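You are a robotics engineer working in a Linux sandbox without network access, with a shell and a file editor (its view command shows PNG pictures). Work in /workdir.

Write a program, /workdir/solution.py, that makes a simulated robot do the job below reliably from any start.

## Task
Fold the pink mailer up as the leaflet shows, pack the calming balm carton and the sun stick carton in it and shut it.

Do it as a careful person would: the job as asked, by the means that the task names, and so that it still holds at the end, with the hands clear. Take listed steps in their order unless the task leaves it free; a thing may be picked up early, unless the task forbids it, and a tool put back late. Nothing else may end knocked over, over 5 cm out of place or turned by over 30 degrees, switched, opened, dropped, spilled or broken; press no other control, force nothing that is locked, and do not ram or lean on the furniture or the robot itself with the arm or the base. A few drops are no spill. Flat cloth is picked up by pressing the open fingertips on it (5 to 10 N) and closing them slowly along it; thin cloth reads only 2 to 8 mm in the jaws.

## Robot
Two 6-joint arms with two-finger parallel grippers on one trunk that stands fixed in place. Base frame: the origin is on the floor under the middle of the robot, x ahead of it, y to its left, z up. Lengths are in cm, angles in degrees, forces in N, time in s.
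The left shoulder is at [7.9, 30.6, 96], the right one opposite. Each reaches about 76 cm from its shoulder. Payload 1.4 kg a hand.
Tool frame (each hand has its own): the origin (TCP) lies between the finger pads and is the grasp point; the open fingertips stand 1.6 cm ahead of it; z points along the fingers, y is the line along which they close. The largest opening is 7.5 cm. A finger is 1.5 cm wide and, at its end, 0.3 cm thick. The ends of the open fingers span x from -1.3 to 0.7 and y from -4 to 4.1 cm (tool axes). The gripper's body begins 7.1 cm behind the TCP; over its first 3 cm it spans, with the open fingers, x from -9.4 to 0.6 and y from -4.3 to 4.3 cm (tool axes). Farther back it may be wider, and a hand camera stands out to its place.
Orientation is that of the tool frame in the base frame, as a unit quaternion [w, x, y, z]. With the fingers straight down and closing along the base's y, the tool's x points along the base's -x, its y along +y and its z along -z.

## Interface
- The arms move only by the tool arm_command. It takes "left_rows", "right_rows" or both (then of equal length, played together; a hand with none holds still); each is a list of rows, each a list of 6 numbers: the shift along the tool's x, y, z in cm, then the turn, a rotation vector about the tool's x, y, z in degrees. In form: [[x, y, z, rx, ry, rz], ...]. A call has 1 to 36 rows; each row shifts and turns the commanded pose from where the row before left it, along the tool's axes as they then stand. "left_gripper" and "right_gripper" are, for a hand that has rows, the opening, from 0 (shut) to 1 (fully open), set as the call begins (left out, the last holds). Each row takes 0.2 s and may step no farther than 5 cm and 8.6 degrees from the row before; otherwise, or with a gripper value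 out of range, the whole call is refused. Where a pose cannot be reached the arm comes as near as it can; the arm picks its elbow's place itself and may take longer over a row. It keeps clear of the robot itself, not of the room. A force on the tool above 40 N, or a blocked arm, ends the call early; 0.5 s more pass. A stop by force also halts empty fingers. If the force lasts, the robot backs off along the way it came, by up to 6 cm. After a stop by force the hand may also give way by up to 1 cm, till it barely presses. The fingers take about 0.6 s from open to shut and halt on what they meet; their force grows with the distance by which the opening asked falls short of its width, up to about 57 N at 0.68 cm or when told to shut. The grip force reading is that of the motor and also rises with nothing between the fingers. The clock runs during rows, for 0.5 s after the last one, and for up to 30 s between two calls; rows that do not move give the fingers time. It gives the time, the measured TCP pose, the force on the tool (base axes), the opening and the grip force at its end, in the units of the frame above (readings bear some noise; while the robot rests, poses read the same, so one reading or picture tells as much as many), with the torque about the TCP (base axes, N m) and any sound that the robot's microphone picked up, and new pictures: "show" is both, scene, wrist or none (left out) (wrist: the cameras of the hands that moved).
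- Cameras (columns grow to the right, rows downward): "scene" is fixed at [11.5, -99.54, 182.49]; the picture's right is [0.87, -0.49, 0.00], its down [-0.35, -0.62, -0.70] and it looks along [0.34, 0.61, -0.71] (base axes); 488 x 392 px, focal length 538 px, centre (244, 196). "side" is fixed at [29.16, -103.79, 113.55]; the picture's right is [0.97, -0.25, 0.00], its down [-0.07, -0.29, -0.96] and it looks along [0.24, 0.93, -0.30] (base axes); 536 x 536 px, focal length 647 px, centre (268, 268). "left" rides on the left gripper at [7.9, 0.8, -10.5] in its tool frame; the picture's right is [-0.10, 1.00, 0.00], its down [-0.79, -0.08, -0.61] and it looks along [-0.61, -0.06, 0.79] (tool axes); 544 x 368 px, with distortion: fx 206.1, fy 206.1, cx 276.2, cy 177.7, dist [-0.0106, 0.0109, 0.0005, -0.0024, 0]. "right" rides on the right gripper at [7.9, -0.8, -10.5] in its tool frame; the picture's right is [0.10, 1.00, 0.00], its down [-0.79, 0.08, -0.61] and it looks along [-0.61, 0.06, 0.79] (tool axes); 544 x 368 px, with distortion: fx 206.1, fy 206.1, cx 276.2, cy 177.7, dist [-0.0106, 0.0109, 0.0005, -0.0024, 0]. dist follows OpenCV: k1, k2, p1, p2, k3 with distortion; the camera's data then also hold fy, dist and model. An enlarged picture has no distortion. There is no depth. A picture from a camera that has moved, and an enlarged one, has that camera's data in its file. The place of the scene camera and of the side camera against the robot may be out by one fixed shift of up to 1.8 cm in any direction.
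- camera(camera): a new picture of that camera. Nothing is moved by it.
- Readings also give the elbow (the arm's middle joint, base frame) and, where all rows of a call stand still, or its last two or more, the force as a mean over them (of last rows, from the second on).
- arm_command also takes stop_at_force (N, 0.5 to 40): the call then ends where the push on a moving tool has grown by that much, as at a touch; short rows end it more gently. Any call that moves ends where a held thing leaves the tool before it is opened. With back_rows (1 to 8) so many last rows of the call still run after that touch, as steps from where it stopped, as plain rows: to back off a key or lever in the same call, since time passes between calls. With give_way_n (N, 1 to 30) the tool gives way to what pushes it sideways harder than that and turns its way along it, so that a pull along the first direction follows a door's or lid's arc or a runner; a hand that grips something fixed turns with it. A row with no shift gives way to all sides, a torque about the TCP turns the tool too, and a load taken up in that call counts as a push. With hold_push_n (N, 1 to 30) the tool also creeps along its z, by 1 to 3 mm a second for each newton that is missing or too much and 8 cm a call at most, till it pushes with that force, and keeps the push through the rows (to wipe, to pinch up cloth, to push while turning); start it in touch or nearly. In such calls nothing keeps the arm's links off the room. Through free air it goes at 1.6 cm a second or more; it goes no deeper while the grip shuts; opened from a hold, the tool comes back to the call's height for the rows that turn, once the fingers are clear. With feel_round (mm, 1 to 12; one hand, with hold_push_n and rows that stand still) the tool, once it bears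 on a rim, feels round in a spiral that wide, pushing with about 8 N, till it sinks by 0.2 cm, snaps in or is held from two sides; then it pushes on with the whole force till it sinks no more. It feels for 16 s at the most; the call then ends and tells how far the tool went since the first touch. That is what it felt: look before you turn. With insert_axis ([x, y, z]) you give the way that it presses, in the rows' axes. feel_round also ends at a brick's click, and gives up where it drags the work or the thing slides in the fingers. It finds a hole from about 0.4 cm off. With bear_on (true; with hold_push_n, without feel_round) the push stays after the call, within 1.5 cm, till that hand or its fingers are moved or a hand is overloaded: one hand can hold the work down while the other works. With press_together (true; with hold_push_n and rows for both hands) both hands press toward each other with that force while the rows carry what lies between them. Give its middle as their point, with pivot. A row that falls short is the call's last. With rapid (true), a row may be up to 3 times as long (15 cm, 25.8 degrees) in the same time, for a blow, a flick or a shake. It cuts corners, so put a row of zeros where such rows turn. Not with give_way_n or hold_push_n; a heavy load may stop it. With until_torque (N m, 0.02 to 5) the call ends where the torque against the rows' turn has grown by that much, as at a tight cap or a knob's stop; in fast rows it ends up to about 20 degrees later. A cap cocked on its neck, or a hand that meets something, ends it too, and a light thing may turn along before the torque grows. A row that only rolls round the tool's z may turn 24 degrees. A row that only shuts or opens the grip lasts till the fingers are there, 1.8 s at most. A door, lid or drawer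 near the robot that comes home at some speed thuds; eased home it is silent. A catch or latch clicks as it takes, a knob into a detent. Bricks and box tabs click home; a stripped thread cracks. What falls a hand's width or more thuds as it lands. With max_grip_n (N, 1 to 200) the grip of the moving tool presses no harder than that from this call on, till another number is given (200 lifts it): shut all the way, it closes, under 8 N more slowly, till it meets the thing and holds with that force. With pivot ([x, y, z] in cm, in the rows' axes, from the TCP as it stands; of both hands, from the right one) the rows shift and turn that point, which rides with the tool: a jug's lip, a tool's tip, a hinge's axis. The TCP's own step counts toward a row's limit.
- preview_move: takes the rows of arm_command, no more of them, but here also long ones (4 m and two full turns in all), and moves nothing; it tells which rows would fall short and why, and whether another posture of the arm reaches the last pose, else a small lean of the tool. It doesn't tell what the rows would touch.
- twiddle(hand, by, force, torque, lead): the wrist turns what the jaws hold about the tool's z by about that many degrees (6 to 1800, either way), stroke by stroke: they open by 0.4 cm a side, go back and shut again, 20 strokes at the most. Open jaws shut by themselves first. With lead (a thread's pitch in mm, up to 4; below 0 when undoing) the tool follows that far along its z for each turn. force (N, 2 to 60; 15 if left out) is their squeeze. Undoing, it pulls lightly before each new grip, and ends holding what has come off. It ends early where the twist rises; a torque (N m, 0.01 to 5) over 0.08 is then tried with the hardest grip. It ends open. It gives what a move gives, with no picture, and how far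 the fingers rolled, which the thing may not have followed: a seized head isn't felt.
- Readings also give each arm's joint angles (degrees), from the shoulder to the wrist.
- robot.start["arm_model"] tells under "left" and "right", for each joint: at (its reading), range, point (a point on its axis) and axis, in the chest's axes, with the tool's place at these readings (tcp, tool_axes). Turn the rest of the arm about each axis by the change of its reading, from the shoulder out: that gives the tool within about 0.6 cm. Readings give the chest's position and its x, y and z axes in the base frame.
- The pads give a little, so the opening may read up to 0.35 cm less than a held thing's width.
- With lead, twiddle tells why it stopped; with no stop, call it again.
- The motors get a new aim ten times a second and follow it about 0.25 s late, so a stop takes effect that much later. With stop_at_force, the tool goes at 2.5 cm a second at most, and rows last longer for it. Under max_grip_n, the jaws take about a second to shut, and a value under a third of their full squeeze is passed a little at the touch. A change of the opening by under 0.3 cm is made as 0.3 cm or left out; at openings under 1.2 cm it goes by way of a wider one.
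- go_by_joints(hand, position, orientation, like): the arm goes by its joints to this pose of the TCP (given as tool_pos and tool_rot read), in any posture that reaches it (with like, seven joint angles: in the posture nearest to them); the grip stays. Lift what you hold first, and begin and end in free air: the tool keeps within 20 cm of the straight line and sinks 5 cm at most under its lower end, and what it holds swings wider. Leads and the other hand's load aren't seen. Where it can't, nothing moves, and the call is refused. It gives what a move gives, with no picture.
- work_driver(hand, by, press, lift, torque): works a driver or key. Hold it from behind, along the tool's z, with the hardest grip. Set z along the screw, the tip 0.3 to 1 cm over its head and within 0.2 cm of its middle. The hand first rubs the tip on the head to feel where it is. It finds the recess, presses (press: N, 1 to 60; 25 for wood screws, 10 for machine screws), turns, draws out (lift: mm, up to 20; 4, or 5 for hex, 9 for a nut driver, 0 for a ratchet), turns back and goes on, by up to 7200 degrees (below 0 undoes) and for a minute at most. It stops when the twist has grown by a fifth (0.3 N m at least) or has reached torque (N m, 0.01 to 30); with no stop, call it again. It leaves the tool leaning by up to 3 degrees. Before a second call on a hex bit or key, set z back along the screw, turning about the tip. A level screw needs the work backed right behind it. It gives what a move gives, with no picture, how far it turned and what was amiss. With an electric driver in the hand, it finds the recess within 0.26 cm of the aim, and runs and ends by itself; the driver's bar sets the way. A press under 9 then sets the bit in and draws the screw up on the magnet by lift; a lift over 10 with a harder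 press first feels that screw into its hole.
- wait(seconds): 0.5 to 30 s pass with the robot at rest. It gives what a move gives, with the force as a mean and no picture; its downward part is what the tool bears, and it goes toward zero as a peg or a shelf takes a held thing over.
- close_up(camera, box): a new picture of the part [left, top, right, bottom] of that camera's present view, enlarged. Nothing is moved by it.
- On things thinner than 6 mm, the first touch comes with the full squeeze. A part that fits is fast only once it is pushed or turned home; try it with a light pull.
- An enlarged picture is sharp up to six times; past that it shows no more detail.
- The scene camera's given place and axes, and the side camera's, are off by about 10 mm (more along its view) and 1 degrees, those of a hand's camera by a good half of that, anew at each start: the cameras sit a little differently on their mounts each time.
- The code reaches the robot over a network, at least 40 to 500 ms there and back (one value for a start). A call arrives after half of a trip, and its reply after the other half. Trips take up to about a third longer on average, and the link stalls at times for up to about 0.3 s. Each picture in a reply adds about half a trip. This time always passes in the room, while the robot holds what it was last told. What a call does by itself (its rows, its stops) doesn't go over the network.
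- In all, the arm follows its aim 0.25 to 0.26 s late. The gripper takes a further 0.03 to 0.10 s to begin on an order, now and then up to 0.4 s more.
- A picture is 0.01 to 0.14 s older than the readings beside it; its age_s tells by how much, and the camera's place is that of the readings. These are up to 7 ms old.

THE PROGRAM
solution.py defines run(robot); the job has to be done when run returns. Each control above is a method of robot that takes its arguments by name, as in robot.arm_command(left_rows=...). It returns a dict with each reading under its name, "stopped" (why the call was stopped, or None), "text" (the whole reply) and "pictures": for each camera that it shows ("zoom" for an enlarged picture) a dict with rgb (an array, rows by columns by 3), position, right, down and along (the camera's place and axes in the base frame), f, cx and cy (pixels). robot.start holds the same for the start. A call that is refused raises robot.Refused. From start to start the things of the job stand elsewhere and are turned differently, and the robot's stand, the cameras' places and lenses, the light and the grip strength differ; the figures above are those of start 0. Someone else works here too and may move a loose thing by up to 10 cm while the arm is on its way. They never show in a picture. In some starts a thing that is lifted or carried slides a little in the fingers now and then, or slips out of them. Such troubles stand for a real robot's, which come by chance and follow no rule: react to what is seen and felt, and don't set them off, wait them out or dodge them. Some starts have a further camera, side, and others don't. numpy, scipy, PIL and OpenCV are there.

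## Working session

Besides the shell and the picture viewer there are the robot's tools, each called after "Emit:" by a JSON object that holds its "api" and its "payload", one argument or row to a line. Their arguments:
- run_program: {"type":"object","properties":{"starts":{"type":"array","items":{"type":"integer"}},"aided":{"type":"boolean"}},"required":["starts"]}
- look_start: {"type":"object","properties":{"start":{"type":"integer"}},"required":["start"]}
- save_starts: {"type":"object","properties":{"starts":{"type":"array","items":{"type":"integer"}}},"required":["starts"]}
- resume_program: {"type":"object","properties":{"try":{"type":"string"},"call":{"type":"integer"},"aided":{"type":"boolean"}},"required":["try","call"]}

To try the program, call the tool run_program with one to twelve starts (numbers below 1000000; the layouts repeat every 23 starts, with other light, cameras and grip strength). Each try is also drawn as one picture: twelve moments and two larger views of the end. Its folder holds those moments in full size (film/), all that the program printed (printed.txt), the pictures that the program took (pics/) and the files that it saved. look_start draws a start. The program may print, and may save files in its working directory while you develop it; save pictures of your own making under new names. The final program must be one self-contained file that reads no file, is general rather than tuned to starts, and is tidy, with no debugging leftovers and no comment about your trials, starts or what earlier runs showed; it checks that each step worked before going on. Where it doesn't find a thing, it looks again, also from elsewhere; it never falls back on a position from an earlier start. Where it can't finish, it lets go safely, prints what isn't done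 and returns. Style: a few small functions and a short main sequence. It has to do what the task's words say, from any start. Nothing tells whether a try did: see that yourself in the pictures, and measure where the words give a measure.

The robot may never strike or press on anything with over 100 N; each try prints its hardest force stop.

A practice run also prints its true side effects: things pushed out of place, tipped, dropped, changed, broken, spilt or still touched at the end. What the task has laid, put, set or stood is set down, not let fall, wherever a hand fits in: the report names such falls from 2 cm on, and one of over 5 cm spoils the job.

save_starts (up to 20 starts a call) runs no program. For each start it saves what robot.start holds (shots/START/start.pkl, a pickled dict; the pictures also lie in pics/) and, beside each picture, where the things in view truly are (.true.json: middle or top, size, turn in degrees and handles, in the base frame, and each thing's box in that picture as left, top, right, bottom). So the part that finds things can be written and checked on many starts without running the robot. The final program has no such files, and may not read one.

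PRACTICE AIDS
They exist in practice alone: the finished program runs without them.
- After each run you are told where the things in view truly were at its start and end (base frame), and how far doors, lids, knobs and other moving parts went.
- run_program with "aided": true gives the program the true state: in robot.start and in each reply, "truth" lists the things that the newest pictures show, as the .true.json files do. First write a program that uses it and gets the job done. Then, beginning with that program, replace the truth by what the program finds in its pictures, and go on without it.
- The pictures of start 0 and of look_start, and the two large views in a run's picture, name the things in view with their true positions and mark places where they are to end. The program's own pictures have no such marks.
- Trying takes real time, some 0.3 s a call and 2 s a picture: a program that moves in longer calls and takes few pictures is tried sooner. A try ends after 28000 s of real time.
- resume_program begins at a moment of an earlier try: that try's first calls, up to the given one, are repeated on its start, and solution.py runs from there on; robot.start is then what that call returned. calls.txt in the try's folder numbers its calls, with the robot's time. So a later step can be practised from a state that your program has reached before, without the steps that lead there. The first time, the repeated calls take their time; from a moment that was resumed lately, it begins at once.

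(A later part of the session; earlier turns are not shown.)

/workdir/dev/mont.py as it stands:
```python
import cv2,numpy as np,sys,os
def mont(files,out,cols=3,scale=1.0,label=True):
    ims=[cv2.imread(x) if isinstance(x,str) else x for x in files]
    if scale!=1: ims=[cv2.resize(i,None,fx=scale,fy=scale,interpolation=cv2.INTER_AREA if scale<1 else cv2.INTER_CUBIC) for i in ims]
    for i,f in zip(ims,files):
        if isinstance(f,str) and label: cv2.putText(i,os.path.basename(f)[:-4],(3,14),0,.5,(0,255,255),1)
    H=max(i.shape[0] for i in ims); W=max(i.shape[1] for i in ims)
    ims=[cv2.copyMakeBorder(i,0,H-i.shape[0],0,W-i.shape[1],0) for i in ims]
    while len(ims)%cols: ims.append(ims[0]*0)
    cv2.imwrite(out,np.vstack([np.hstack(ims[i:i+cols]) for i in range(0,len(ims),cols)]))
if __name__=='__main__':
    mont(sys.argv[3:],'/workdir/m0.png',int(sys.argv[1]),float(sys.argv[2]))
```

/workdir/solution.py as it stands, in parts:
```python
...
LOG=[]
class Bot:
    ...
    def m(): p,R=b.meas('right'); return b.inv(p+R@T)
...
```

View /workdir/m0.png

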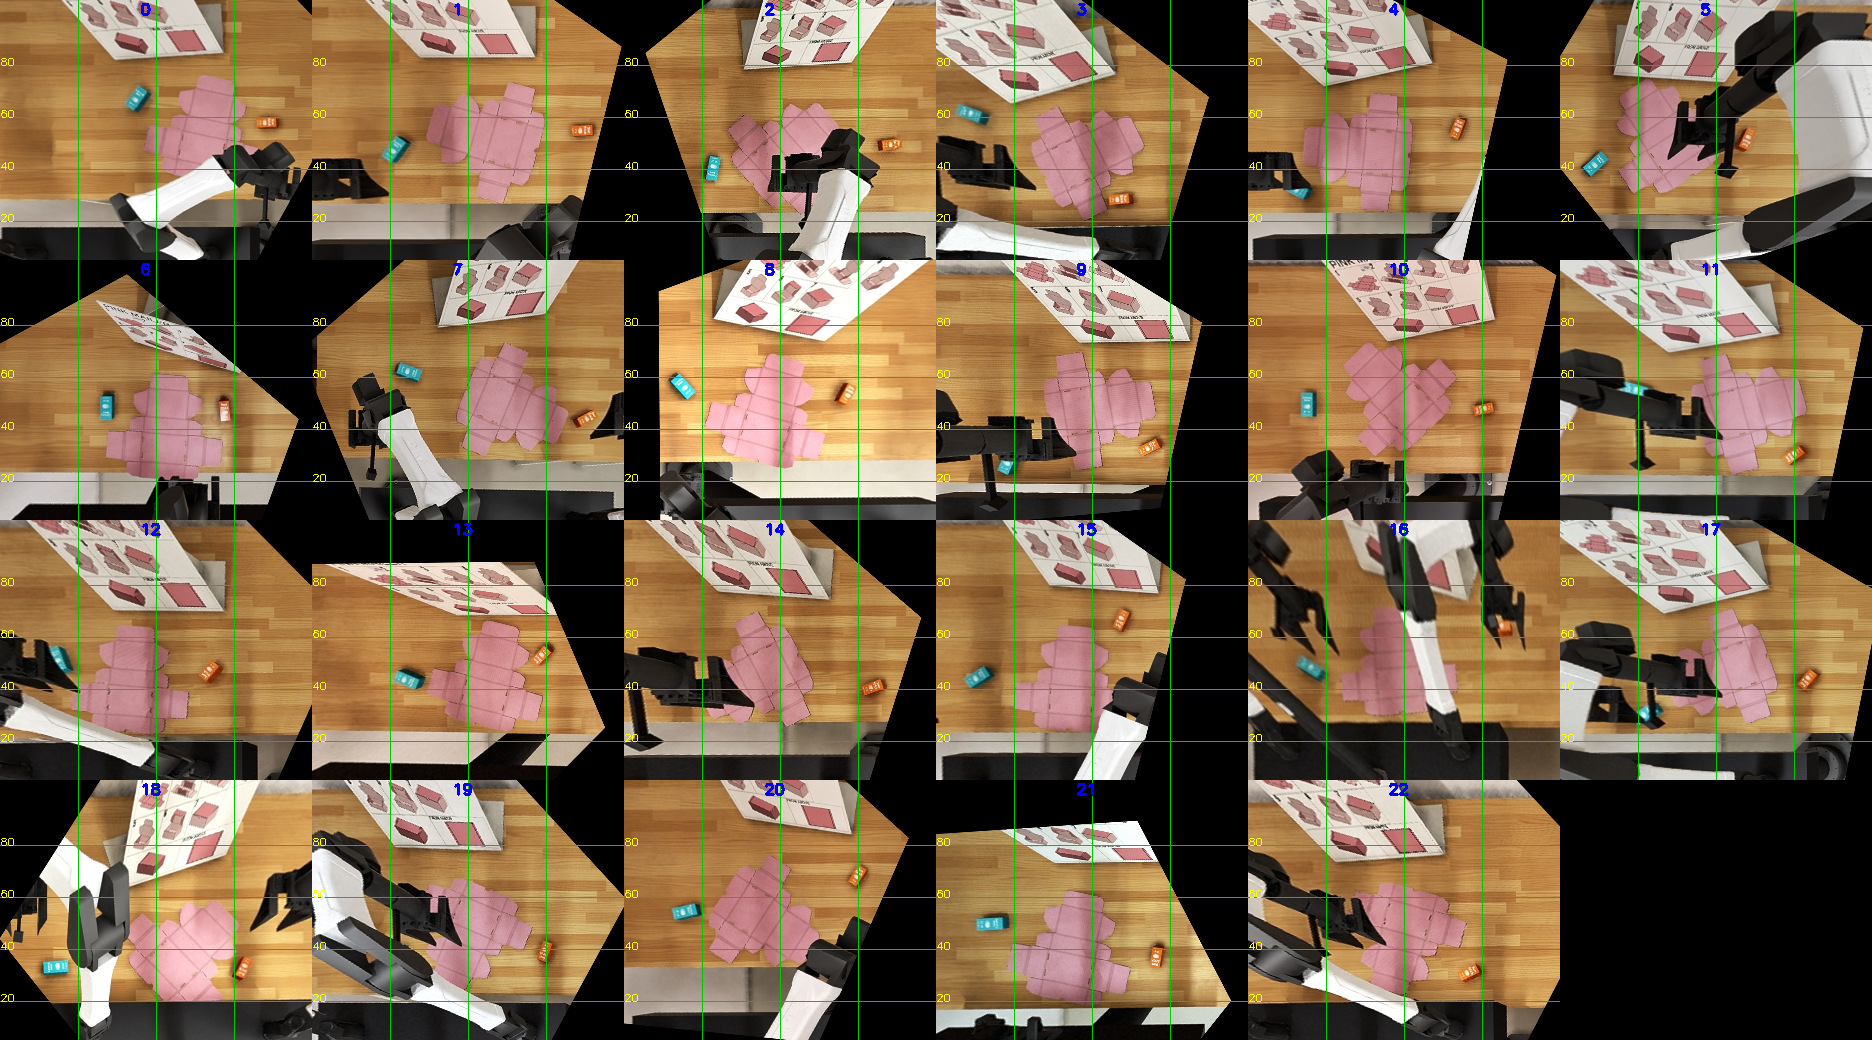

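```bash
cd /workdir
cat > dev/base1.py <<'E'
import numpy as np, pickle, cv2, time
from scipy.spatial.transform import Rotation as Rot
np.set_printoptions(precision=1, suppress=True, linewidth=200)
A=np.array
def q2R(q): return Rot.from_quat([q[1],q[2],q[3],q[0]]).as_matrix()
def rv(v): return Rot.from_rotvec(np.radians(v)).as_matrix()
def vr(R): return np.degrees(Rot.from_matrix(R).as_rotvec())
def Rz(a): return rv([0,0,a])
def Rx(a): return rv([a,0,0])
def Ry(a): return rv([0,a,0])
def sin(a): return np.sin(np.radians(a))
def cos(a): return np.cos(np.radians(a))
DOWN=np.diag([-1.,1,-1]); DM=A([[0,-1,0],[-1,0,0],[0,0,-1.]])
TIP=A([0.05,0,1.6]); LOG=[]
class W: pass
class Hand:
    def __init__(h,name):
        h.n=name; h.s=1 if name=='right' else -1; h.sync(); h.pt=TIP; h.dz=0
    def meas(h): return A(W.last[h.n+'_tool_pos'],float),q2R(W.last[h.n+'_tool_rot'])
    def sync(h): h.cmd=h.meas()
    def at(h,x,y,z,lean=0,pitch=0,spin=0,pt=TIP):
        S=np.diag([h.s,1,1.]); Y=np.diag([1,h.s,1.]); h.pt=pt
        R=W.F@S@Rx(pitch)@Ry(lean)@Rz(spin)@DM@Y
        return W.o+W.F@S@A([x,y,z+h.dz])-R@Y@A(pt),R
    def loc(h,pose=None):
        p,R=pose or h.meas(); return (p+R@(A(h.pt)*[1,h.s,1])-W.o)@W.F*[h.s,1,1]-[0,0,h.dz]
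    def rows(h,way,step,turn):
        p,R=h.cmd; out=[]
        for p1,R1 in way:
            w=vr(R.T@R1); n=max(1,int(np.ceil(max(np.linalg.norm(p1-p)/step,np.linalg.norm(w)/turn)-1e-6))); d=(p1-p)/n
            for i in range(n):
                out.append(list(map(float,np.r_[R.T@d,w/n]))); R=R@rv(w/n); p=p+d
        h.cmd=(p,R); return out
    def go(h,*way,grip=None,**kw): return go({h:way},grip={} if grip is None else {h:grip},**kw)
    def up(h,d,**kw): return h.go((h.cmd[0]+[0,0,d],h.cmd[1]),**kw)
    def home(h): return A([26,-h.s*34,95.]),DOWN
def go(ways,step=3.,turn=7.,grip={},show=None,tag='',**kw):
    rows={h:h.rows(w,step,turn) for h,w in ways.items()}; n=max(map(len,rows.values()))
    for h in rows: rows[h]+=[[0.]*6]*(n-len(rows[h]))
    for i in range(0,n,36):
        a={h.n+'_rows':r[i:i+36] for h,r in rows.items()}; a.update({h.n+'_gripper':g/7.5 for h,g in grip.items()})
        if show and i+36>=n: a['show']=show
        W.last=W.r.arm_command(**a,**kw); W.n+=1
        short=[l for l in W.last['text'].split('\n') if 'out of reach' in l]
        if W.last['stopped'] or short:
            print('  !!',W.n,tag,(W.last['stopped'] or '')[:100],[l[:5]+l[l.find('('):] for l in short])
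            for h in rows: h.sync()
            break
    LOG.append((W.n,tag,W.last))
    if 'sound' in W.last['text'] or 'heard' in W.last['text']: print('  ~',[l for l in W.last['text'].split('\n') if 'sound' in l or 'heard' in l])
    if tag:
        for h in rows: print(W.n,tag,h.n[0],'c',h.loc(h.cmd),'m',h.loc(),'F',(A(W.last[h.n+'_ft_force'])@W.F*[h.s,1,1]).round(),'w%.2f'%W.last[h.n+'_grip_width'],state(W.last) if show else '')
    return W.last
def begin(robot):
    W.r=robot; W.last=robot.start; W.n=0; L,R=Hand('left'),Hand('right')
    locate(robot.start if robot.start.get('truth') else shot()); return L,R
def shot(cam='scene',tag=None):
    r=W.r.camera(camera=cam); W.n+=1; LOG.append((W.n,tag,r))
    if tag: print(W.n,tag,state(r))
    return r
def wait(s): W.last=W.r.wait(seconds=s); W.n+=1
def thing(r,n):
    t=[t for t in r.get('truth') or [] if t['name']==n]; return t[0] if t else None
def locate(r):
    t=thing(r,'pink mailer'); W.o=A([*t['centre'][:2],74.]); W.F=Rz(t['yaw'])
SH={'front wall':'F','back wall':'B','lid':'L','tuck flap':'T'}
def short(n):
    n=n[12:]
    if n in SH: return SH[n]
    s,r=n.split(' ',1); return s[0]+{'front ear':'FE','back ear':'BE','outer wall':'O','wall top':'W','inner wall':'I','lid wing':'G'}[r]
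ORDER='F B L T lG rG lFE rFE lBE rBE lO lW lI rO rW rI'.split(); SEEN={}
def state(r):
    T=r.get('truth') or []; d={short(t['name']):t['now'] for t in T if 'now' in t}; m=thing(r,'pink mailer'); o=''
    if m:
        k=(*m['centre'],m['yaw'],m.get('tilt'))
        if k!=SEEN.get('m'): o='M%.1f,%.1f,%.1f y%.0f t%s '%k
        SEEN['m']=k
    o+=' '.join('%s=%.0f'%(k,d[k]) for k in ORDER if k in d and abs(d[k]-SEEN.get(k,0))>.9)
    SEEN.update({k:v for k,v in d.items() if abs(v-SEEN.get(k,0))>.9}); return '# '+o
def dump(): pickle.dump(LOG,open('log.pkl','wb'))
def ik(h,p,R):
    Wr=A(p)-R@A([4.4,0,16.6])-A([6,-30*h.s,96.]); az=np.arctan2(Wr[1],Wr[0]); L=Rz(-np.degrees(az))@R
    z=L[:,2]; q5=np.degrees(np.arcsin(np.clip(z[1],-1,1))); ph=np.arctan2(z[0],z[2])%(2*np.pi)
    n=A([np.cos(ph),0,-np.sin(ph)]); q6=np.degrees(np.arctan2(np.cross(n,L[:,0])@z,n@L[:,0]))
    r=np.hypot(Wr[0],Wr[1])-2-7.4*np.sin(ph); u=Wr[2]-7.4*np.cos(ph); d=np.hypot(r,u)
    c=(d*d-26.4**2-25.22**2)/(2*26.4*25.22); e=np.arccos(np.clip(c,-1,1))
    q2=np.degrees(np.arctan2(r,u)-np.arctan2(25.22*np.sin(e),26.4+25.22*np.cos(e))); q3=np.degrees(e)+13.76
    return A([np.degrees(az),q2,q3,np.degrees(ph)-q2-q3,q5,q6,51.62-d])
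E
cat > dev/e5.py <<'E'
def pin(h,x,y,lean=45,pitch=10,z=0):
    h.go(h.at(x,y,z+5,lean,pitch),grip=0)
    h.go(h.at(x,y,z+.5,lean,pitch),h.at(x,y,z-2.5,lean,pitch),step=1,tag='pin')
def edge_lift(h,hinge,L,y,pitch=0,to=50,push=2.5):
    T=(.55 if pitch>5 else .05,-3.9,1.6); g=lambda x,z:h.at(x,y,z,10,pitch,0,T); x0=hinge+L+1.2
    h.go(g(x0,4),grip=7.5); h.go(g(x0,1),g(x0,-.6),step=.5); z0=h.loc()[2]
    h.go(g(x0,z0-.2),g(hinge+L-push,z0-.2),step=.4,tag='push')
    h.go(*[g(hinge+(L-push)*cos(k),z0+.5+(L-push*.5)*sin(k)) for k in np.linspace(0,to,10)[1:]],step=.5,show='wrist',tag='lift')
    h.go(g(x0+1.5,3),step=1.5,show='wrist',tag='free'); return z0
def wing(h,o):
    pin(o,3,16,45,20)
    z0=edge_lift(h,7.72,5.33,18.6,25,70)
    g=lambda x,z,l=15:h.at(x,18.3,z+z0,l,28,0,(.55,0,1.6))
    h.go(g(15,1),grip=0); h.go(g(14,.4),g(11.5,.5),step=.7,show='wrist',tag='under')
    h.go(*[g(7.72+3.6*cos(a),.3+3.6*sin(a),15+a/9) for a in range(15,181,15)],g(4.1,-1,35),step=.8,show='wrist',tag='over')
    wait(2); h.up(8,show='wrist',tag='rest'); o.up(10)
def run(robot):
    L,R=begin(robot)
    go({L:[L.home()],R:[R.home()]})
    L.go(L.at(0,2,4),grip=7.5); L.go(L.at(0,2,-.8),step=1,tag='press')
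    W.o=A([36,0,74.]); W.F=Rz(-90)
    L.go(L.at(0,2,-.8),step=.7,turn=2,tag='drag',show='wrist')
    locate(L.up(10,show='wrist',tag='up'))
    wing(R,L); locate(shot('left','x'))
    wing(L,R); shot('scene','end')
    dump()
E
cat dev/base1.py dev/e5.py > solution.py
```

```text
(no output)
```

Emit:
{"api": "run_program", "payload": {
  "starts": [21],
  "aided": true
}}

```text
start 21: the program ran to its end; ended at 78 s after 33 calls; force stops 0; side effects: none; picture: runs/017_start21/film.png
truly, at the start (base frame, cm): pink mailer middle [33.1, 8.2, 74.1], turned -102.0 degrees; calming balm carton middle [50.4, 34.7, 74.9], turned -177.0 degrees; pink mailer inside top [33.5, 8.1, 74.3], turned -102.0 degrees; sun stick carton middle [37.8, -24.7, 74.9], turned 82.0 degrees; pink mailer right wall top middle [29.8, -7.0, 74.1], turned to 0.0 degrees (shut 90.0, open 0.0); pink mailer right outer wall middle [30.6, -3.6, 74.1], turned to -0.0 degrees (shut 90.0, open 0.0); pink mailer right inner wall middle [29.1, -10.3, 74.1], turned to 0.0 degrees (shut 90.0, open 0.0); pink mailer right front ear middle [22.3, -0.7, 74.1], turned to -0.0 degrees (shut 90.0, open 0.0); pink mailer right back ear middle [39.2, -4.4, 74.1], turned to 0.0 degrees (shut 90.0, open 0.0); pink mailer front wall middle [24.6, 10.0, 74.1], turned to 0.0 degrees (shut 90.0, open 0.0); pink mailer back wall middle [41.7, 6.3, 74.1], turned to -0.0 degrees (shut 90.0, open 0.0); pink mailer right lid wing middle [48.1, -5.4, 74.1], turned to 0.0 degrees (shut 90.0, open 0.0); pink mailer lid middle [50.2, 4.4, 74.1], turned to -0.0 degrees (shut 90.0, open 0.0); pink mailer left front ear middle [27.0, 20.8, 74.1], turned to -0.0 degrees (shut 90.0, open 0.0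); pink mailer left outer wall middle [35.7, 19.9, 74.1], turned to -0.0 degrees (shut 90.0, open 0.0); pink mailer left back ear middle [43.9, 17.1, 74.1], turned to 0.0 degrees (shut 90.0, open 0.0)
truly, at the end (base frame, cm): pink mailer middle [34.8, 3.3, 74.2], turned -98.0 degrees; calming balm carton middle [50.4, 34.7, 74.9], turned -177.0 degrees; pink mailer inside top [35.2, 3.2, 74.3], turned -98.0 degrees; sun stick carton middle [37.8, -24.7, 74.9], turned 82.0 degrees; pink mailer left lid wing middle [53.5, 10.7, 74.2], turned to 0.0 degrees (shut 90.0, open 0.0); pink mailer lid middle [52.1, 0.8, 74.2], turned to 0.0 degrees (shut 90.0, open 0.0); pink mailer right lid wing middle [50.7, -9.2, 74.2], turned to 0.5 degrees (shut 90.0, open 0.0); pink mailer back wall middle [43.5, 2.0, 74.2], turned to -0.0 degrees (shut 90.0, open 0.0); pink mailer tuck flap middle [60.2, -0.4, 74.2], turned to 0.0 degrees (shut 90.0, open 0.0); pink mailer right back ear middle [41.8, -8.9, 74.2], turned to 0.0 degrees (shut 90.0, open 0.0); pink mailer left back ear middle [44.9, 12.9, 74.2], turned to 0.0 degrees (shut 90.0, open 0.0); pink mailer right outer wall middle [33.1, -8.6, 74.2], turned to 0.0 degrees (shut 90.0, open 0.0); pink mailer left outer wall middle [36.5, 15.1, 74.2], turned to 0.0 degrees (shut 90.0, open 0.0); pink mailer right wall top middle [32.6, -12.1, 74.2], turned to -0.0 degrees (shut 90.0, open 0.0); pink mailer left wall top middle [37.0, 18.6, 74.2], turned to -0.0 degrees (shut 90.0, open 0.0); pink mailer right inner wall middle [32.1, -15.5, 74.2], turned to -0.0 degrees (shut 90.0, open 0.0)
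truly, parts that move: pink mailer right wall top turns from 90 (shut) to 0 (open) degrees: 0 at the start, 0 to 0 on the way, -0 at the end; pink mailer right outer wall turns from 90 (shut) to 0 (open) degrees: -0 at the start, -0 to -0 on the way, 0 at the end; pink mailer right inner wall turns from 90 (shut) to 0 (open) degrees: 0 at the start, 0 to 0 on the way, -0 at the end; pink mailer right front ear turns from 90 (shut) to 0 (open) degrees: -0 at the start, -0 to -0 on the way, 0 at the end; pink mailer right back ear turns from 90 (shut) to 0 (open) degrees: 0 at the start, 0 to 0 on the way, 0 at the end; pink mailer front wall turns from 90 (shut) to 0 (open) degrees: 0 at the start, 0 to 0 on the way, 0 at the end; pink mailer back wall turns from 90 (shut) to 0 (open) degrees: -0 at the start, -0 to -0 on the way, -0 at the end; pink mailer right lid wing turns from 90 (shut) to 0 (open) degrees: 0 at the start, 0 to 0.5 on the way, 0.5 at the end
3 press l c [ 0.   2.  -0.8] m [-0.1  2.1  0.4] F [ 1. -2.  7.] w7.50 
4 drag l c [ 0.   2.  -0.8] m [1.1 1.2 0.7] F [ 2. -1.  6.] w7.47 # M34.9,3.2,74.1 y-98 t0 
5 up l c [0.  2.  9.2] m [0.3 2.  8.7] F [-0. -1. -1.] w7.50 # M35.0,3.2,74.1 y-98 t0 
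7 pin l c [ 3.  16.  -2.5] m [ 2.  17.4  0.9] F [ 1. -2.  7.] w0.00 
10 push r c [10.6 18.6  0.1] m [12.8 18.7  0.2] F [ 6. -4.  1.] w7.50 
11 lift r c [ 8.7 18.6  4.6] m [ 9.  18.9  4.5] F [ 0. -0.  0.] w7.50 # M35.0,3.2,74.2 y-98 t0 
12 free r c [15.8 18.6  3. ] m [16.  18.6  2.7] F [-1.  2. -0.] w7.50 # 
14 under r c [11.5 18.3  0.8] m [11.6 18.5  1. ] F [ 1. -2.  1.] w0.00 # 
15 over r c [ 4.1 18.3 -0.7] m [ 3.8 18.8  0.6] F [ 1. -4.  4.] w0.00 # 
17 rest r c [ 4.1 18.3  7.3] m [ 4.1 18.3  6.6] F [-1. -0. -2.] w0.00 # 
19 x # M34.8,3.2,74.2 y-98 t0 
21 pin r c [ 3.  16.  -2.5] m [ 1.8 17.4  0.7] F [ 0. -2.  6.] w0.00 
24 push l c [10.6 18.6 -0.2] m [12.7 18.9 -0. ] F [ 3. -0. -0.] w7.50 
25 lift l c [ 8.7 18.6  4.3] m [ 9.1 18.5  3.5] F [ 0. -1. -1.] w7.50 # M34.9,3.3,74.2 y-98 t0 
26 free l c [15.8 18.6  3. ] m [15.9 18.4  2.6] F [-1.  3. -0.] w7.50 # 
28 under l c [11.5 18.3  0.5] m [11.9 18.2  0.5] F [-0. -1.  2.] w0.00 # 
29 over l c [ 4.1 18.3 -1. ] m [ 3.9 18.7  0.7] F [ 1. -3.  5.] w0.00 # 
31 rest l c [ 4.1 18.3  7. ] m [ 4.2 18.1  6.5] F [ 1.  0. -0.] w0.00 # 
33 end # M34.8,3.3,74.2 y-98 t0
```

```bash
cd /workdir; ls runs/017_start21/pics | grep png | tr '\n' ' '; python3 dev/mont.py 3 1 $(ls runs/017_start21/pics/*.png | sed -n '4,12p')
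```

```text
000_left.png 000_right.png 000_scene.png 000_side.png 005_left.png 006_left.png 015_right.png 016_right.png 019_right.png 020_right.png 023_right.png 026_left.png 034_left.png 035_left.png 038_left.png 039_left.png 042_left.png 045_scene.png 
```

View /workdir/m0.png

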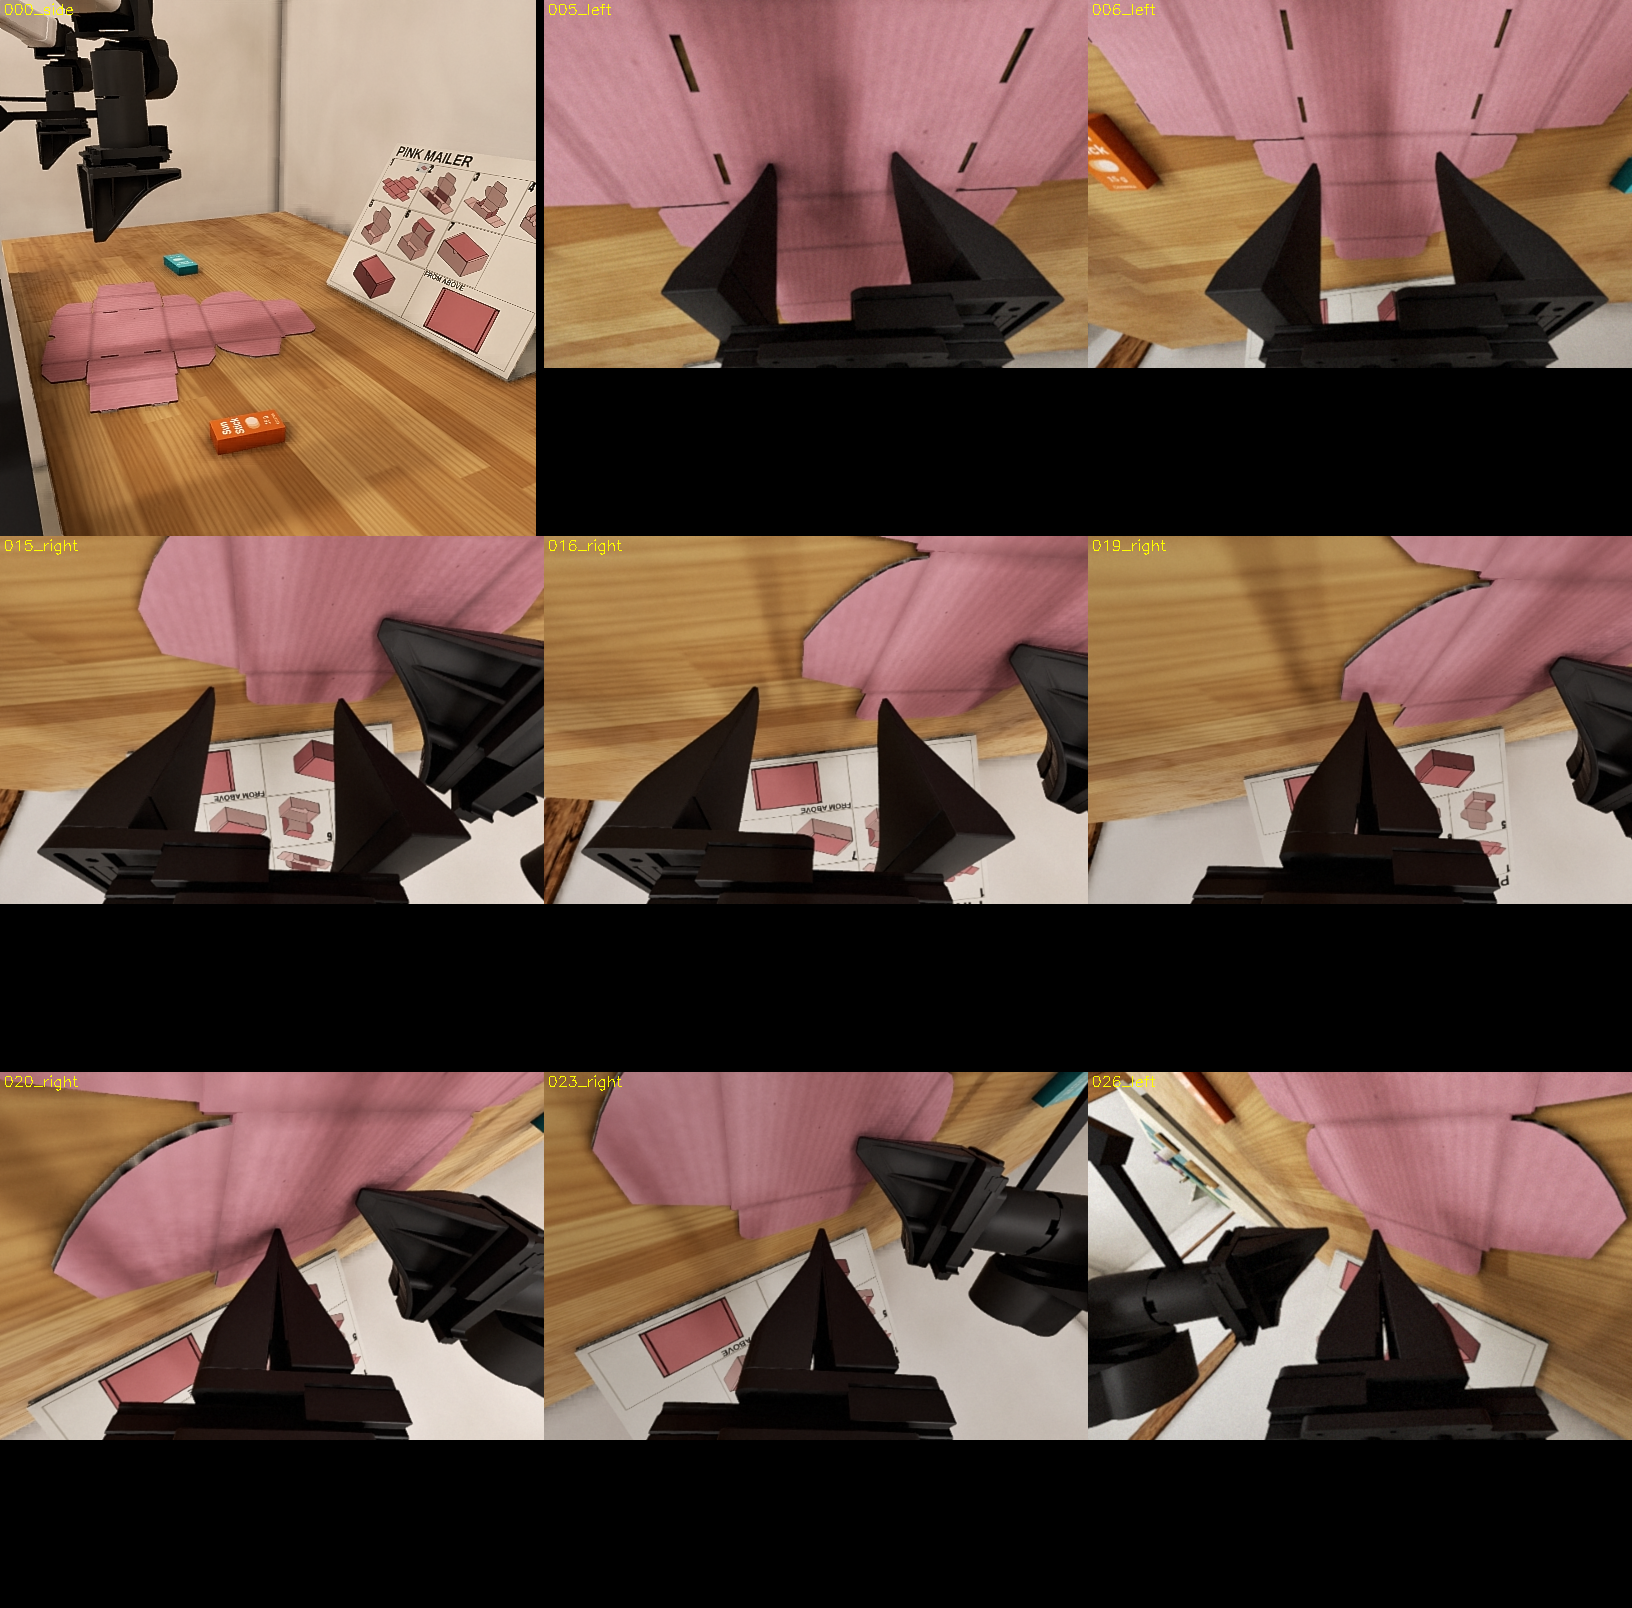

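```bash
cd /workdir; cat > dev/e6.py <<'E'
def pin(h,x,y,lean=45,pitch=10,z=0):
    h.go(h.at(x,y,z+5,lean,pitch),grip=0)
    h.go(h.at(x,y,z+.5,lean,pitch),h.at(x,y,z-2.5,lean,pitch),step=1,tag='pin')
def test(h,edge,y,lean,pitch,down,push,names):
    T=(.55 if pitch>3 else -.45 if pitch<-3 else .05,-3.9,1.6); g=lambda x,z:h.at(x,y,z,lean,pitch,0,T); x0=edge+1
    h.go(g(x0,1.5),g(x0,.8),g(x0,-.8),step=1.5,grip=7.5); z0=h.loc()[2]
    h.go(g(x0,z0-down),g(edge-push,z0-down),step=.4); m=h.loc()
    r=h.go(g(edge-push,z0+2.),step=.4,show='wrist'); d={short(t['name']):t['now'] for t in r['truth'] if 'now' in t}
    print((lean,pitch,down,push),'z0 %.2f'%z0,m,h.loc(),[d.get(n) for n in names])
    h.go(g(x0+.5,2.5),step=2)
def run(robot):
    L,R=begin(robot)
    go({L:[L.home()],R:[R.home()]})
    pin(L,-1,0,40)
    R.go(R.at(23,0,5))
    for pitch in (-10,0,5,10,20,30):
        for lean in (0,5,10,18):
            test(R,21.85,0,lean,pitch,.2,2.5,['rO'])
    for down in (0,.5,1):
        for pitch in (0,20): test(R,21.85,0,8,pitch,down,2.5,['rO'])
    R.go(R.home()); L.up(10)
    for dz,grip in ((.3,7.5),(1.5,7.5),(3,7.5)):
        locate(shot('left','x'))
        L.go(L.at(0,2,4),grip=grip); L.go(L.at(0,2,-dz),step=1,tag='press')
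        L.go(L.at(-6,2,-dz),step=.7,tag='drag',show='wrist')
        L.go(L.at(0,2,-dz),step=2,tag='back',show='wrist')
        L.go(L.at(0,2,-dz,spin=-20),turn=3,tag='turn',show='wrist')
        L.go(L.at(0,2,-dz),turn=7,tag='back',show='wrist'); L.up(10)
    dump()
E
cat dev/base1.py dev/e6.py > solution.py
```

```text
(no output)
```

Emit:
{"api": "run_program", "payload": {
  "starts": [21],
  "aided": true
}}

```text
start 21: the program ran to its end; ended at 274 s after 150 calls; force stops 0; side effects: none; picture: runs/018_start21/film.png
truly, at the start (base frame, cm): pink mailer middle [33.1, 8.2, 74.1], turned -102.0 degrees; calming balm carton middle [50.4, 34.7, 74.9], turned -177.0 degrees; pink mailer inside top [33.5, 8.1, 74.3], turned -102.0 degrees; sun stick carton middle [37.8, -24.7, 74.9], turned 82.0 degrees; pink mailer right wall top middle [29.8, -7.0, 74.1], turned to 0.0 degrees (shut 90.0, open 0.0); pink mailer right outer wall middle [30.6, -3.6, 74.1], turned to -0.0 degrees (shut 90.0, open 0.0); pink mailer right inner wall middle [29.1, -10.3, 74.1], turned to 0.0 degrees (shut 90.0, open 0.0); pink mailer right front ear middle [22.3, -0.7, 74.1], turned to -0.0 degrees (shut 90.0, open 0.0); pink mailer right back ear middle [39.2, -4.4, 74.1], turned to 0.0 degrees (shut 90.0, open 0.0); pink mailer front wall middle [24.6, 10.0, 74.1], turned to 0.0 degrees (shut 90.0, open 0.0); pink mailer back wall middle [41.7, 6.3, 74.1], turned to -0.0 degrees (shut 90.0, open 0.0); pink mailer right lid wing middle [48.1, -5.4, 74.1], turned to 0.0 degrees (shut 90.0, open 0.0); pink mailer lid middle [50.2, 4.4, 74.1], turned to -0.0 degrees (shut 90.0, open 0.0); pink mailer left front ear middle [27.0, 20.8, 74.1],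 turned to -0.0 degrees (shut 90.0, open 0.0); pink mailer left outer wall middle [35.7, 19.9, 74.1], turned to -0.0 degrees (shut 90.0, open 0.0); pink mailer left back ear middle [43.9, 17.1, 74.1], turned to 0.0 degrees (shut 90.0, open 0.0)
truly, at the end (base frame, cm): pink mailer middle [32.3, 1.6, 74.2], turned -102.0 degrees; calming balm carton middle [50.4, 34.7, 74.9], turned -177.0 degrees; pink mailer inside top [32.7, 1.5, 74.3], turned -102.0 degrees; sun stick carton middle [37.8, -24.7, 74.9], turned 82.0 degrees; pink mailer back wall middle [40.9, -0.2, 74.2], turned to 0.0 degrees (shut 90.0, open 0.0); pink mailer left outer wall middle [34.7, 13.3, 74.2], turned to 0.1 degrees (shut 90.0, open 0.0); pink mailer front wall middle [23.7, 3.4, 74.2], turned to 0.0 degrees (shut 90.0, open 0.0); pink mailer left back ear middle [43.0, 10.6, 74.2], turned to 0.0 degrees (shut 90.0, open 0.0); pink mailer left wall top middle [35.5, 16.7, 74.2], turned to -0.0 degrees (shut 90.0, open 0.0); pink mailer left front ear middle [26.1, 14.1, 74.2], turned to 0.0 degrees (shut 90.0, open 0.0); pink mailer right outer wall middle [29.8, -10.2, 74.2], turned to 0.0 degrees (shut 90.0, open 0.0); pink mailer right back ear middle [38.5, -11.0, 74.2], turned to 0.0 degrees (shut 90.0, open 0.0); pink mailer lid middle [49.3, -2.0, 74.2], turned to -0.0 degrees (shut 90.0, open 0.0); pink mailer right front ear middle [21.5, -7.4, 74.2], turned to 0.0 degrees (shut 90.0, open 0.0); pink mailer left inner wall middle [36.2, 20.1, 74.2], turned to 0.0 degrees (shut 90.0, open 0.0); pink mailer right wall top middle [29.1, -13.6, 74.2], turned to -0.0 degrees (shut 90.0, open 0.0)
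truly, parts that move: pink mailer right wall top turns from 90 (shut) to 0 (open) degrees: 0 at the start, 0 to 1.1 on the way, -0 at the end; pink mailer right outer wall turns from 90 (shut) to 0 (open) degrees: -0 at the start, -0 to 2.1 on the way, 0 at the end; pink mailer right inner wall turns from 90 (shut) to 0 (open) degrees: 0 at the start, -0.1 to 1.2 on the way, 0 at the end; pink mailer right front ear turns from 90 (shut) to 0 (open) degrees: -0 at the start, -0 to -0 on the way, 0 at the end; pink mailer right back ear turns from 90 (shut) to 0 (open) degrees: 0 at the start, 0 to 0 on the way, 0 at the end; pink mailer front wall turns from 90 (shut) to 0 (open) degrees: 0 at the start, 0 to 0 on the way, 0 at the end; pink mailer back wall turns from 90 (shut) to 0 (open) degrees: -0 at the start, -0 to -0 on the way, 0 at the end; pink mailer right lid wing turns from 90 (shut) to 0 (open) degrees: 0 at the start, 0 to 0 on the way, 0 at the end
1  1.7] [0.0]
  !! 105   ["right(row 3: the arm would meet the robot's body; short by 0.2 cm and 3.0 degrees)"]
  !! 106   ["right(row 1: the arm would meet the robot's body; short by 0.2 cm and 4.0 degrees)"]
(8, 20, 0, 2.5) z0 1.43 [23.  -0.2  1.5] [19.3  0.   3.5] [0.0]
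  !! 108   ["right(row 3: the arm would meet the robot's body; short by 0.4 cm and 0.0 degrees)"]
(8, 0, 0.5, 2.5) z0 0.26 [21.1 -0.3  0.3] [19.6  0.1  2.1] [0.0]
  !! 113   ["right(row 3: the arm would meet the robot's body; short by 0.2 cm and 3.0 degrees)"]
  !! 114   ["right(row 1: the arm would meet the robot's body; short by 0.3 cm and 2.0 degrees)"]
(8, 20, 0.5, 2.5) z0 1.65 [22.9 -0.1  1.6] [19.3 -0.   3.8] [0.0]
(8, 0, 1, 2.5) z0 0.28 [22.1 -0.2  0.3] [19.3  0.2  2.3] [0.0]
  !! 121   ["right(row 3: the arm would meet the robot's body; short by 0.2 cm and 3.0 degrees)"]
  !! 122   ["right(row 1: the arm would meet the robot's body; short by 0.3 cm and 1.0 degrees)"]
(8, 20, 1, 2.5) z0 1.84 [22.6 -0.1  1.8] [19.3  0.1  3.8] [0.0]
  !! 124   ["right(row 3: the arm would meet the robot's body; short by 0.6 cm and 0.0 degrees)"]
127 x # M33.4,6.9,74.2 y-102 t0 
129 press l c [ 0.   2.  -0.3] m [-0.1  2.2  0.5] F [0. 2. 6.] w7.47 
130 drag l c [-6.   2.  -0.3] m [-5.4  2.1  0.7] F [ 2. -1.  4.] w7.47 # M32.5,3.9,74.1 y-101 t0 
131 back l c [ 0.   2.  -0.3] m [-1.3  2.5  0.4] F [-1.  1.  2.] w7.47 # M32.8,5.5,74.1 y-101 t0 
132 turn l c [ 0.   2.  -0.3] m [-0.8  2.5  0.5] F [-2.  1.  4.] w7.47 # M32.8,5.6,74.1 y-101 t0 
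133 back l c [ 0.   2.  -0.3] m [-0.6  2.8  0.4] F [ 1. -1.  2.] w7.50 # M32.7,5.7,74.1 y-102 t0 
135 x # 
137 press l c [ 0.   2.  -1.5] m [-0.2  2.1  0.4] F [ 2. -3.  9.] w7.45 
138 drag l c [-6.   2.  -1.5] m [-4.5  2.2  0.7] F [ 5. -1. 10.] w7.45 # M32.1,2.5,74.1 y-101 t0 
139 back l c [ 0.   2.  -1.5] m [-2.5  2.9  0.6] F [-5. -0.  9.] w7.45 # M32.5,3.4,74.1 y-102 t0 
140 turn l c [ 0.   2.  -1.5] m [-2.   4.1  0.6] F [-2.  2.  8.] w7.45 # M32.5,3.6,74.1 y-102 t0 
141 back l c [ 0.   2.  -1.5] m [-2.   2.9  0.5] F [-0. -2.  8.] w7.45 # M32.6,3.7,74.1 y-102 t0 
143 x # M32.6,3.8,74.2 y-102 t0 
145 press l c [-0.  2. -3.] m [-0.4  2.   0.3] F [ 4. -2. 16.] w7.45 
146 drag l c [-6.  2. -3.] m [-3.4  2.1  0.7] F [ 7. -2. 13.] w7.40 # M32.2,1.4,74.1 y-102 t0 
147 back l c [ 0.  2. -3.] m [-2.7  2.5  0.5] F [-7.  0. 14.] w7.42 # 
148 turn l c [ 0.  2. -3.] m [-2.3  3.8  0.6] F [-2. -1. 14.] w7.45 # 
149 back l c [ 0.  2. -3.] m [-2.6  2.6  0.5] F [-3. -2. 15.] w7.45 #
```

```bash
cd /workdir; cat runs/018_start21/printed.txt | head -60 | cut -c1-150
```

```text
3 pin l c [-1.  -0.  -2.5] m [-2.   0.7  0.7] F [ 6. -2. 14.] w0.00 
(0, -10, 0.2, 2.5) z0 0.42 [20.2  0.1  0.8] [19.7  0.   2. ] [-0.0]
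(5, -10, 0.2, 2.5) z0 0.22 [20.2 -0.2  0.4] [19.8  0.2  1.9] [0.0]
(10, -10, 0.2, 2.5) z0 0.22 [20.5 -0.2  0.4] [19.8  0.2  1.8] [0.0]
(18, -10, 0.2, 2.5) z0 0.20 [20.5 -0.3  0.4] [19.7  0.2  1.8] [0.0]
(0, 0, 0.2, 2.5) z0 0.36 [20.4 -0.1  0.8] [19.7  0.2  2.1] [-0.0]
(5, 0, 0.2, 2.5) z0 0.25 [20.5 -0.2  0.4] [19.6  0.2  2. ] [0.0]
(10, 0, 0.2, 2.5) z0 0.28 [20.6 -0.1  0.4] [19.8  0.2  1.9] [0.0]
(18, 0, 0.2, 2.5) z0 0.24 [22.6  0.1  0.3] [19.9  0.   2. ] [0.0]
(0, 5, 0.2, 2.5) z0 0.40 [20.1  0.1  0.7] [19.7  0.1  2.2] [-0.0]
(5, 5, 0.2, 2.5) z0 0.27 [20.5 -0.1  0.4] [19.8  0.2  2. ] [0.0]
(10, 5, 0.2, 2.5) z0 0.25 [21.  -0.1  0.4] [19.8  0.2  2. ] [0.0]
(18, 5, 0.2, 2.5) z0 0.27 [22.5  0.1  0.3] [19.9  0.1  2. ] [0.0]
(0, 10, 0.2, 2.5) z0 0.31 [20.5  0.1  0.8] [19.7  0.2  2. ] [-0.0]
(5, 10, 0.2, 2.5) z0 0.27 [21.  -0.1  0.4] [19.8  0.2  2. ] [-0.0]
(10, 10, 0.2, 2.5) z0 0.28 [21.2 -0.2  0.4] [19.8  0.1  2.1] [-0.0]
  !! 65   ["right(row 5: the arm would meet the robot's body; short by 0.5 cm and 0.0 degrees)"]
(18, 10, 0.2, 2.5) z0 0.31 [22.7 -0.2  0.1] [22.6 -0.2  0.8] [2.1]
  !! 69   ["right(row 3: the arm would meet the robot's body; short by 0.9 cm and 7.0 degrees)"]
(0, 20, 0.2, 2.5) z0 1.44 [19.6 -0.2  1.9] [20.1 -0.3  3.7] [0.0]
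  !! 73   ["right(row 2: the arm would meet the robot's body; short by 0.6 cm and 0.0 degrees)"]
  !! 74   ["right(row 1: the arm would meet the robot's body; short by 0.3 cm and 3.0 degrees)"]
(5, 20, 0.2, 2.5) z0 1.62 [23.2 -0.1  1.6] [19.4 -0.1  3.6] [0.0]
  !! 76   ["right(row 3: the arm would meet the robot's body; short by 0.6 cm and 0.0 degrees)"]
  !! 77   ["right(row 1: the arm would meet the robot's body; short by 0.7 cm and 5.0 degrees)"]
  !! 78   ["right(row 1: the arm would meet the robot's body; short by 0.2 cm and 6.0 degrees)"]
(10, 20, 0.2, 2.5) z0 2.45 [23.  -0.2  2.5] [19.5  0.   4.4] [0.0]
  !! 81   ["right(row 1: the arm would meet the robot's body; short by 0.3 cm and 4.0 degrees)"]
  !! 82   ["right(row 1: the arm would meet the robot's body; short by 0.1 cm and 3.0 degrees)"]
(18, 20, 0.2, 2.5) z0 2.64 [23.1  0.1  2.7] [19.9 -0.1  4.3] [0.0]
  !! 84   ["right(row 3: the arm would meet the robot's body; short by 1.3 cm and 0.0 degrees)"]
  !! 85   ["right(row 1: the arm would meet the robot's body; short by 0.9 cm and 7.0 degrees)"]
  !! 86   ["right(row 1: the arm would meet the robot's body; short by 0.3 cm and 5.0 degrees)"]
  !! 87   ["right(row 8: the arm would meet the robot's body; short by 0.3 cm and 2.0 degrees)"]
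(0, 30, 0.2, 2.5) z0 2.95 [22.3 -0.   2.9] [20.1  0.   4.6] [-0.0]
  !! 88   ["right(row 1: the arm would meet the robot's body; short by 1.9 cm and 3.0 degrees)"]
  !! 89   ["right(row 1: the arm would meet the robot's body; short by 1.4 cm and 1.0 degrees)"]
  !! 90   ["right(row 1: the arm would meet the robot's body; short by 0.4 cm and 0.0 degrees)"]
(5, 30, 0.2, 2.5) z0 4.57 [20.  -0.   4.6] [19.4 -0.1  6.2] [-0.0]
  !! 92   ["right(row 1: the arm would meet the robot's body; short by 0.4 cm and 0.0 degrees)"]
  !! 93   ["right(row 1: the arm would meet the robot's body; short by 1.5 cm and 2.0 degrees)"]
  !! 94   ["right(row 1: the arm would meet the robot's body; short by 0.4 cm and 1.0 degrees)"]
(10, 30, 0.2, 2.5) z0 5.24 [20.4 -0.2  5.2] [19.4  0.1  7.2] [-0.0]
  !! 96   ["right(row 2: the arm would meet the robot's body; short by 0.5 cm and 0.0 degrees)"]
  !! 97   ["right(row 1: the arm would meet the robot's body; short by 1.4 cm and 3.0 degrees)"]
  !! 98   ["right(row 2: the arm would meet the robot's body; short by 0.3 cm and 1.0 degrees)"]
(18, 30, 0.2, 2.5) z0 5.55 [21.5 -0.   5.3] [19.3 -0.1  7.4] [-0.0]
  !! 100   ["right(row 2: the arm would meet the robot's body; short by 0.5 cm and 0.0 degrees)"]
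(8, 0, 0, 2.5) z0 0.24 [20.5 -0.4  0.4] [19.6  0.1  1.7] [0.0]
  !! 105   ["right(row 3: the arm would meet the robot's body; short by 0.2 cm and 3.0 degrees)"]
  !! 106   ["right(row 1: the arm would meet the robot's body; short by 0.2 cm and 4.0 degrees)"]
(8, 20, 0, 2.5) z0 1.43 [23.  -0.2  1.5] [19.3  0.   3.5] [0.0]
  !! 108   ["right(row 3: the arm would meet the robot's body; short by 0.4 cm and 0.0 degrees)"]
(8, 0, 0.5, 2.5) z0 0.26 [21.1 -0.3  0.3] [19.6  0.1  2.1] [0.0]
  !! 113   ["right(row 3: the arm would meet the robot's body; short by 0.2 cm and 3.0 degrees)"]
  !! 114   ["right(row 1: the arm would meet the robot's body; short by 0.3 cm and 2.0 degrees)"]
(8, 20, 0.5, 2.5) z0 1.65 [22.9 -0.1  1.6] [19.3 -0.   3.8] [0.0]
(8, 0, 1, 2.5) z0 0.28 [22.1 -0.2  0.3] [19.3  0.2  2.3] [0.0]
  !! 121   ["right(row 3: the arm would meet the robot's body; short by 0.2 cm and 3.0 degrees)"]
  !! 122   ["right(row 1: the arm would meet the robot's body; short by 0.3 cm and 1.0 degrees)"]
```

```bash
cd /workdir
cat > dev/a4.py <<'E'
exec(open('dev/base1.py').read())
import glob
np.set_printoptions(precision=2)
class H: pass
def jac(h,q):
    az,q2,q3,q4,q5,q6=q[:6]; Z=Rz(az); o=A([6,-30*h.s,96.]); ey=Z[:,1]
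    d=lambda a:Z@A([sin(a),0,cos(a)])
    p2=o+2*Z[:,0]; p3=p2+26.4*d(q2); p4=p3+25.22*d(q2+q3-13.76); ph=q2+q3+q4; p5=p4+7.4*d(ph); n=d(ph+90)
    z=cos(q5)*d(ph)+sin(q5)*ey
    return [(o,A([0,0,1.])),(p2,ey),(p3,ey),(p4,ey),(p5,np.cross(d(ph),ey)),(p5,z)]
D=[];T=[]
for f in sorted(glob.glob('runs/01[0-5]*/log.pkl')+glob.glob('runs/00[6-9]*/log.pkl')):
    for t,c,r in pickle.load(open(f,'rb')):
        if 'out of reach' in r['text'] or r['stopped']: break
        for n in ('left','right'):
            h=H(); h.s=1 if n=='right' else -1
            p=A(r[n+'_tool_pos']); R=q2R(r[n+'_tool_rot']); qm=ik(h,p,R); qc=ik(h,*c[n])
            F=A(r[n+'_ft_force']); M=A(r[n+'_moment'])
            T.append([a@(np.cross((p-o)/100,F)+M) for o,a in jac(h,qm)]); D.append(np.radians((qm-qc)[:6]))
D=A(D);T=A(T); ok=np.abs(D).max(1)<.5; D=D[ok];T=T[ok]; print(len(D))
for j in range(6):
    k=np.polyfit(D[:,j],T[:,j],1); print(j,k,'res',np.std(T[:,j]-np.polyval(k,D[:,j])),'range',np.degrees(D[:,j]).min(),np.degrees(D[:,j]).max())
E
python3 dev/a4.py
```

```text
532
0 [65.74  0.07] res 0.3360584136519566 range -1.710624294010632 0.5863508528947037
1 [55.09 -0.52] res 1.0480991132922988 range -4.157575970297465 1.3674162660297355
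2 [67.31 -0.18] res 0.6074701376106589 range -1.4701352685065672 1.2045492591361295
3 [11.59  0.12] res 0.3915495549082542 range -1.3193892682404993 5.871691139080497
4 [ 8.3  -0.08] res 0.14900182183795224 range -4.156877530523163 1.1204099223165676
5 [ 7.52 -0.04] res 0.06429480077360983 range -1.8652480279809678 0.6535317469891737
```

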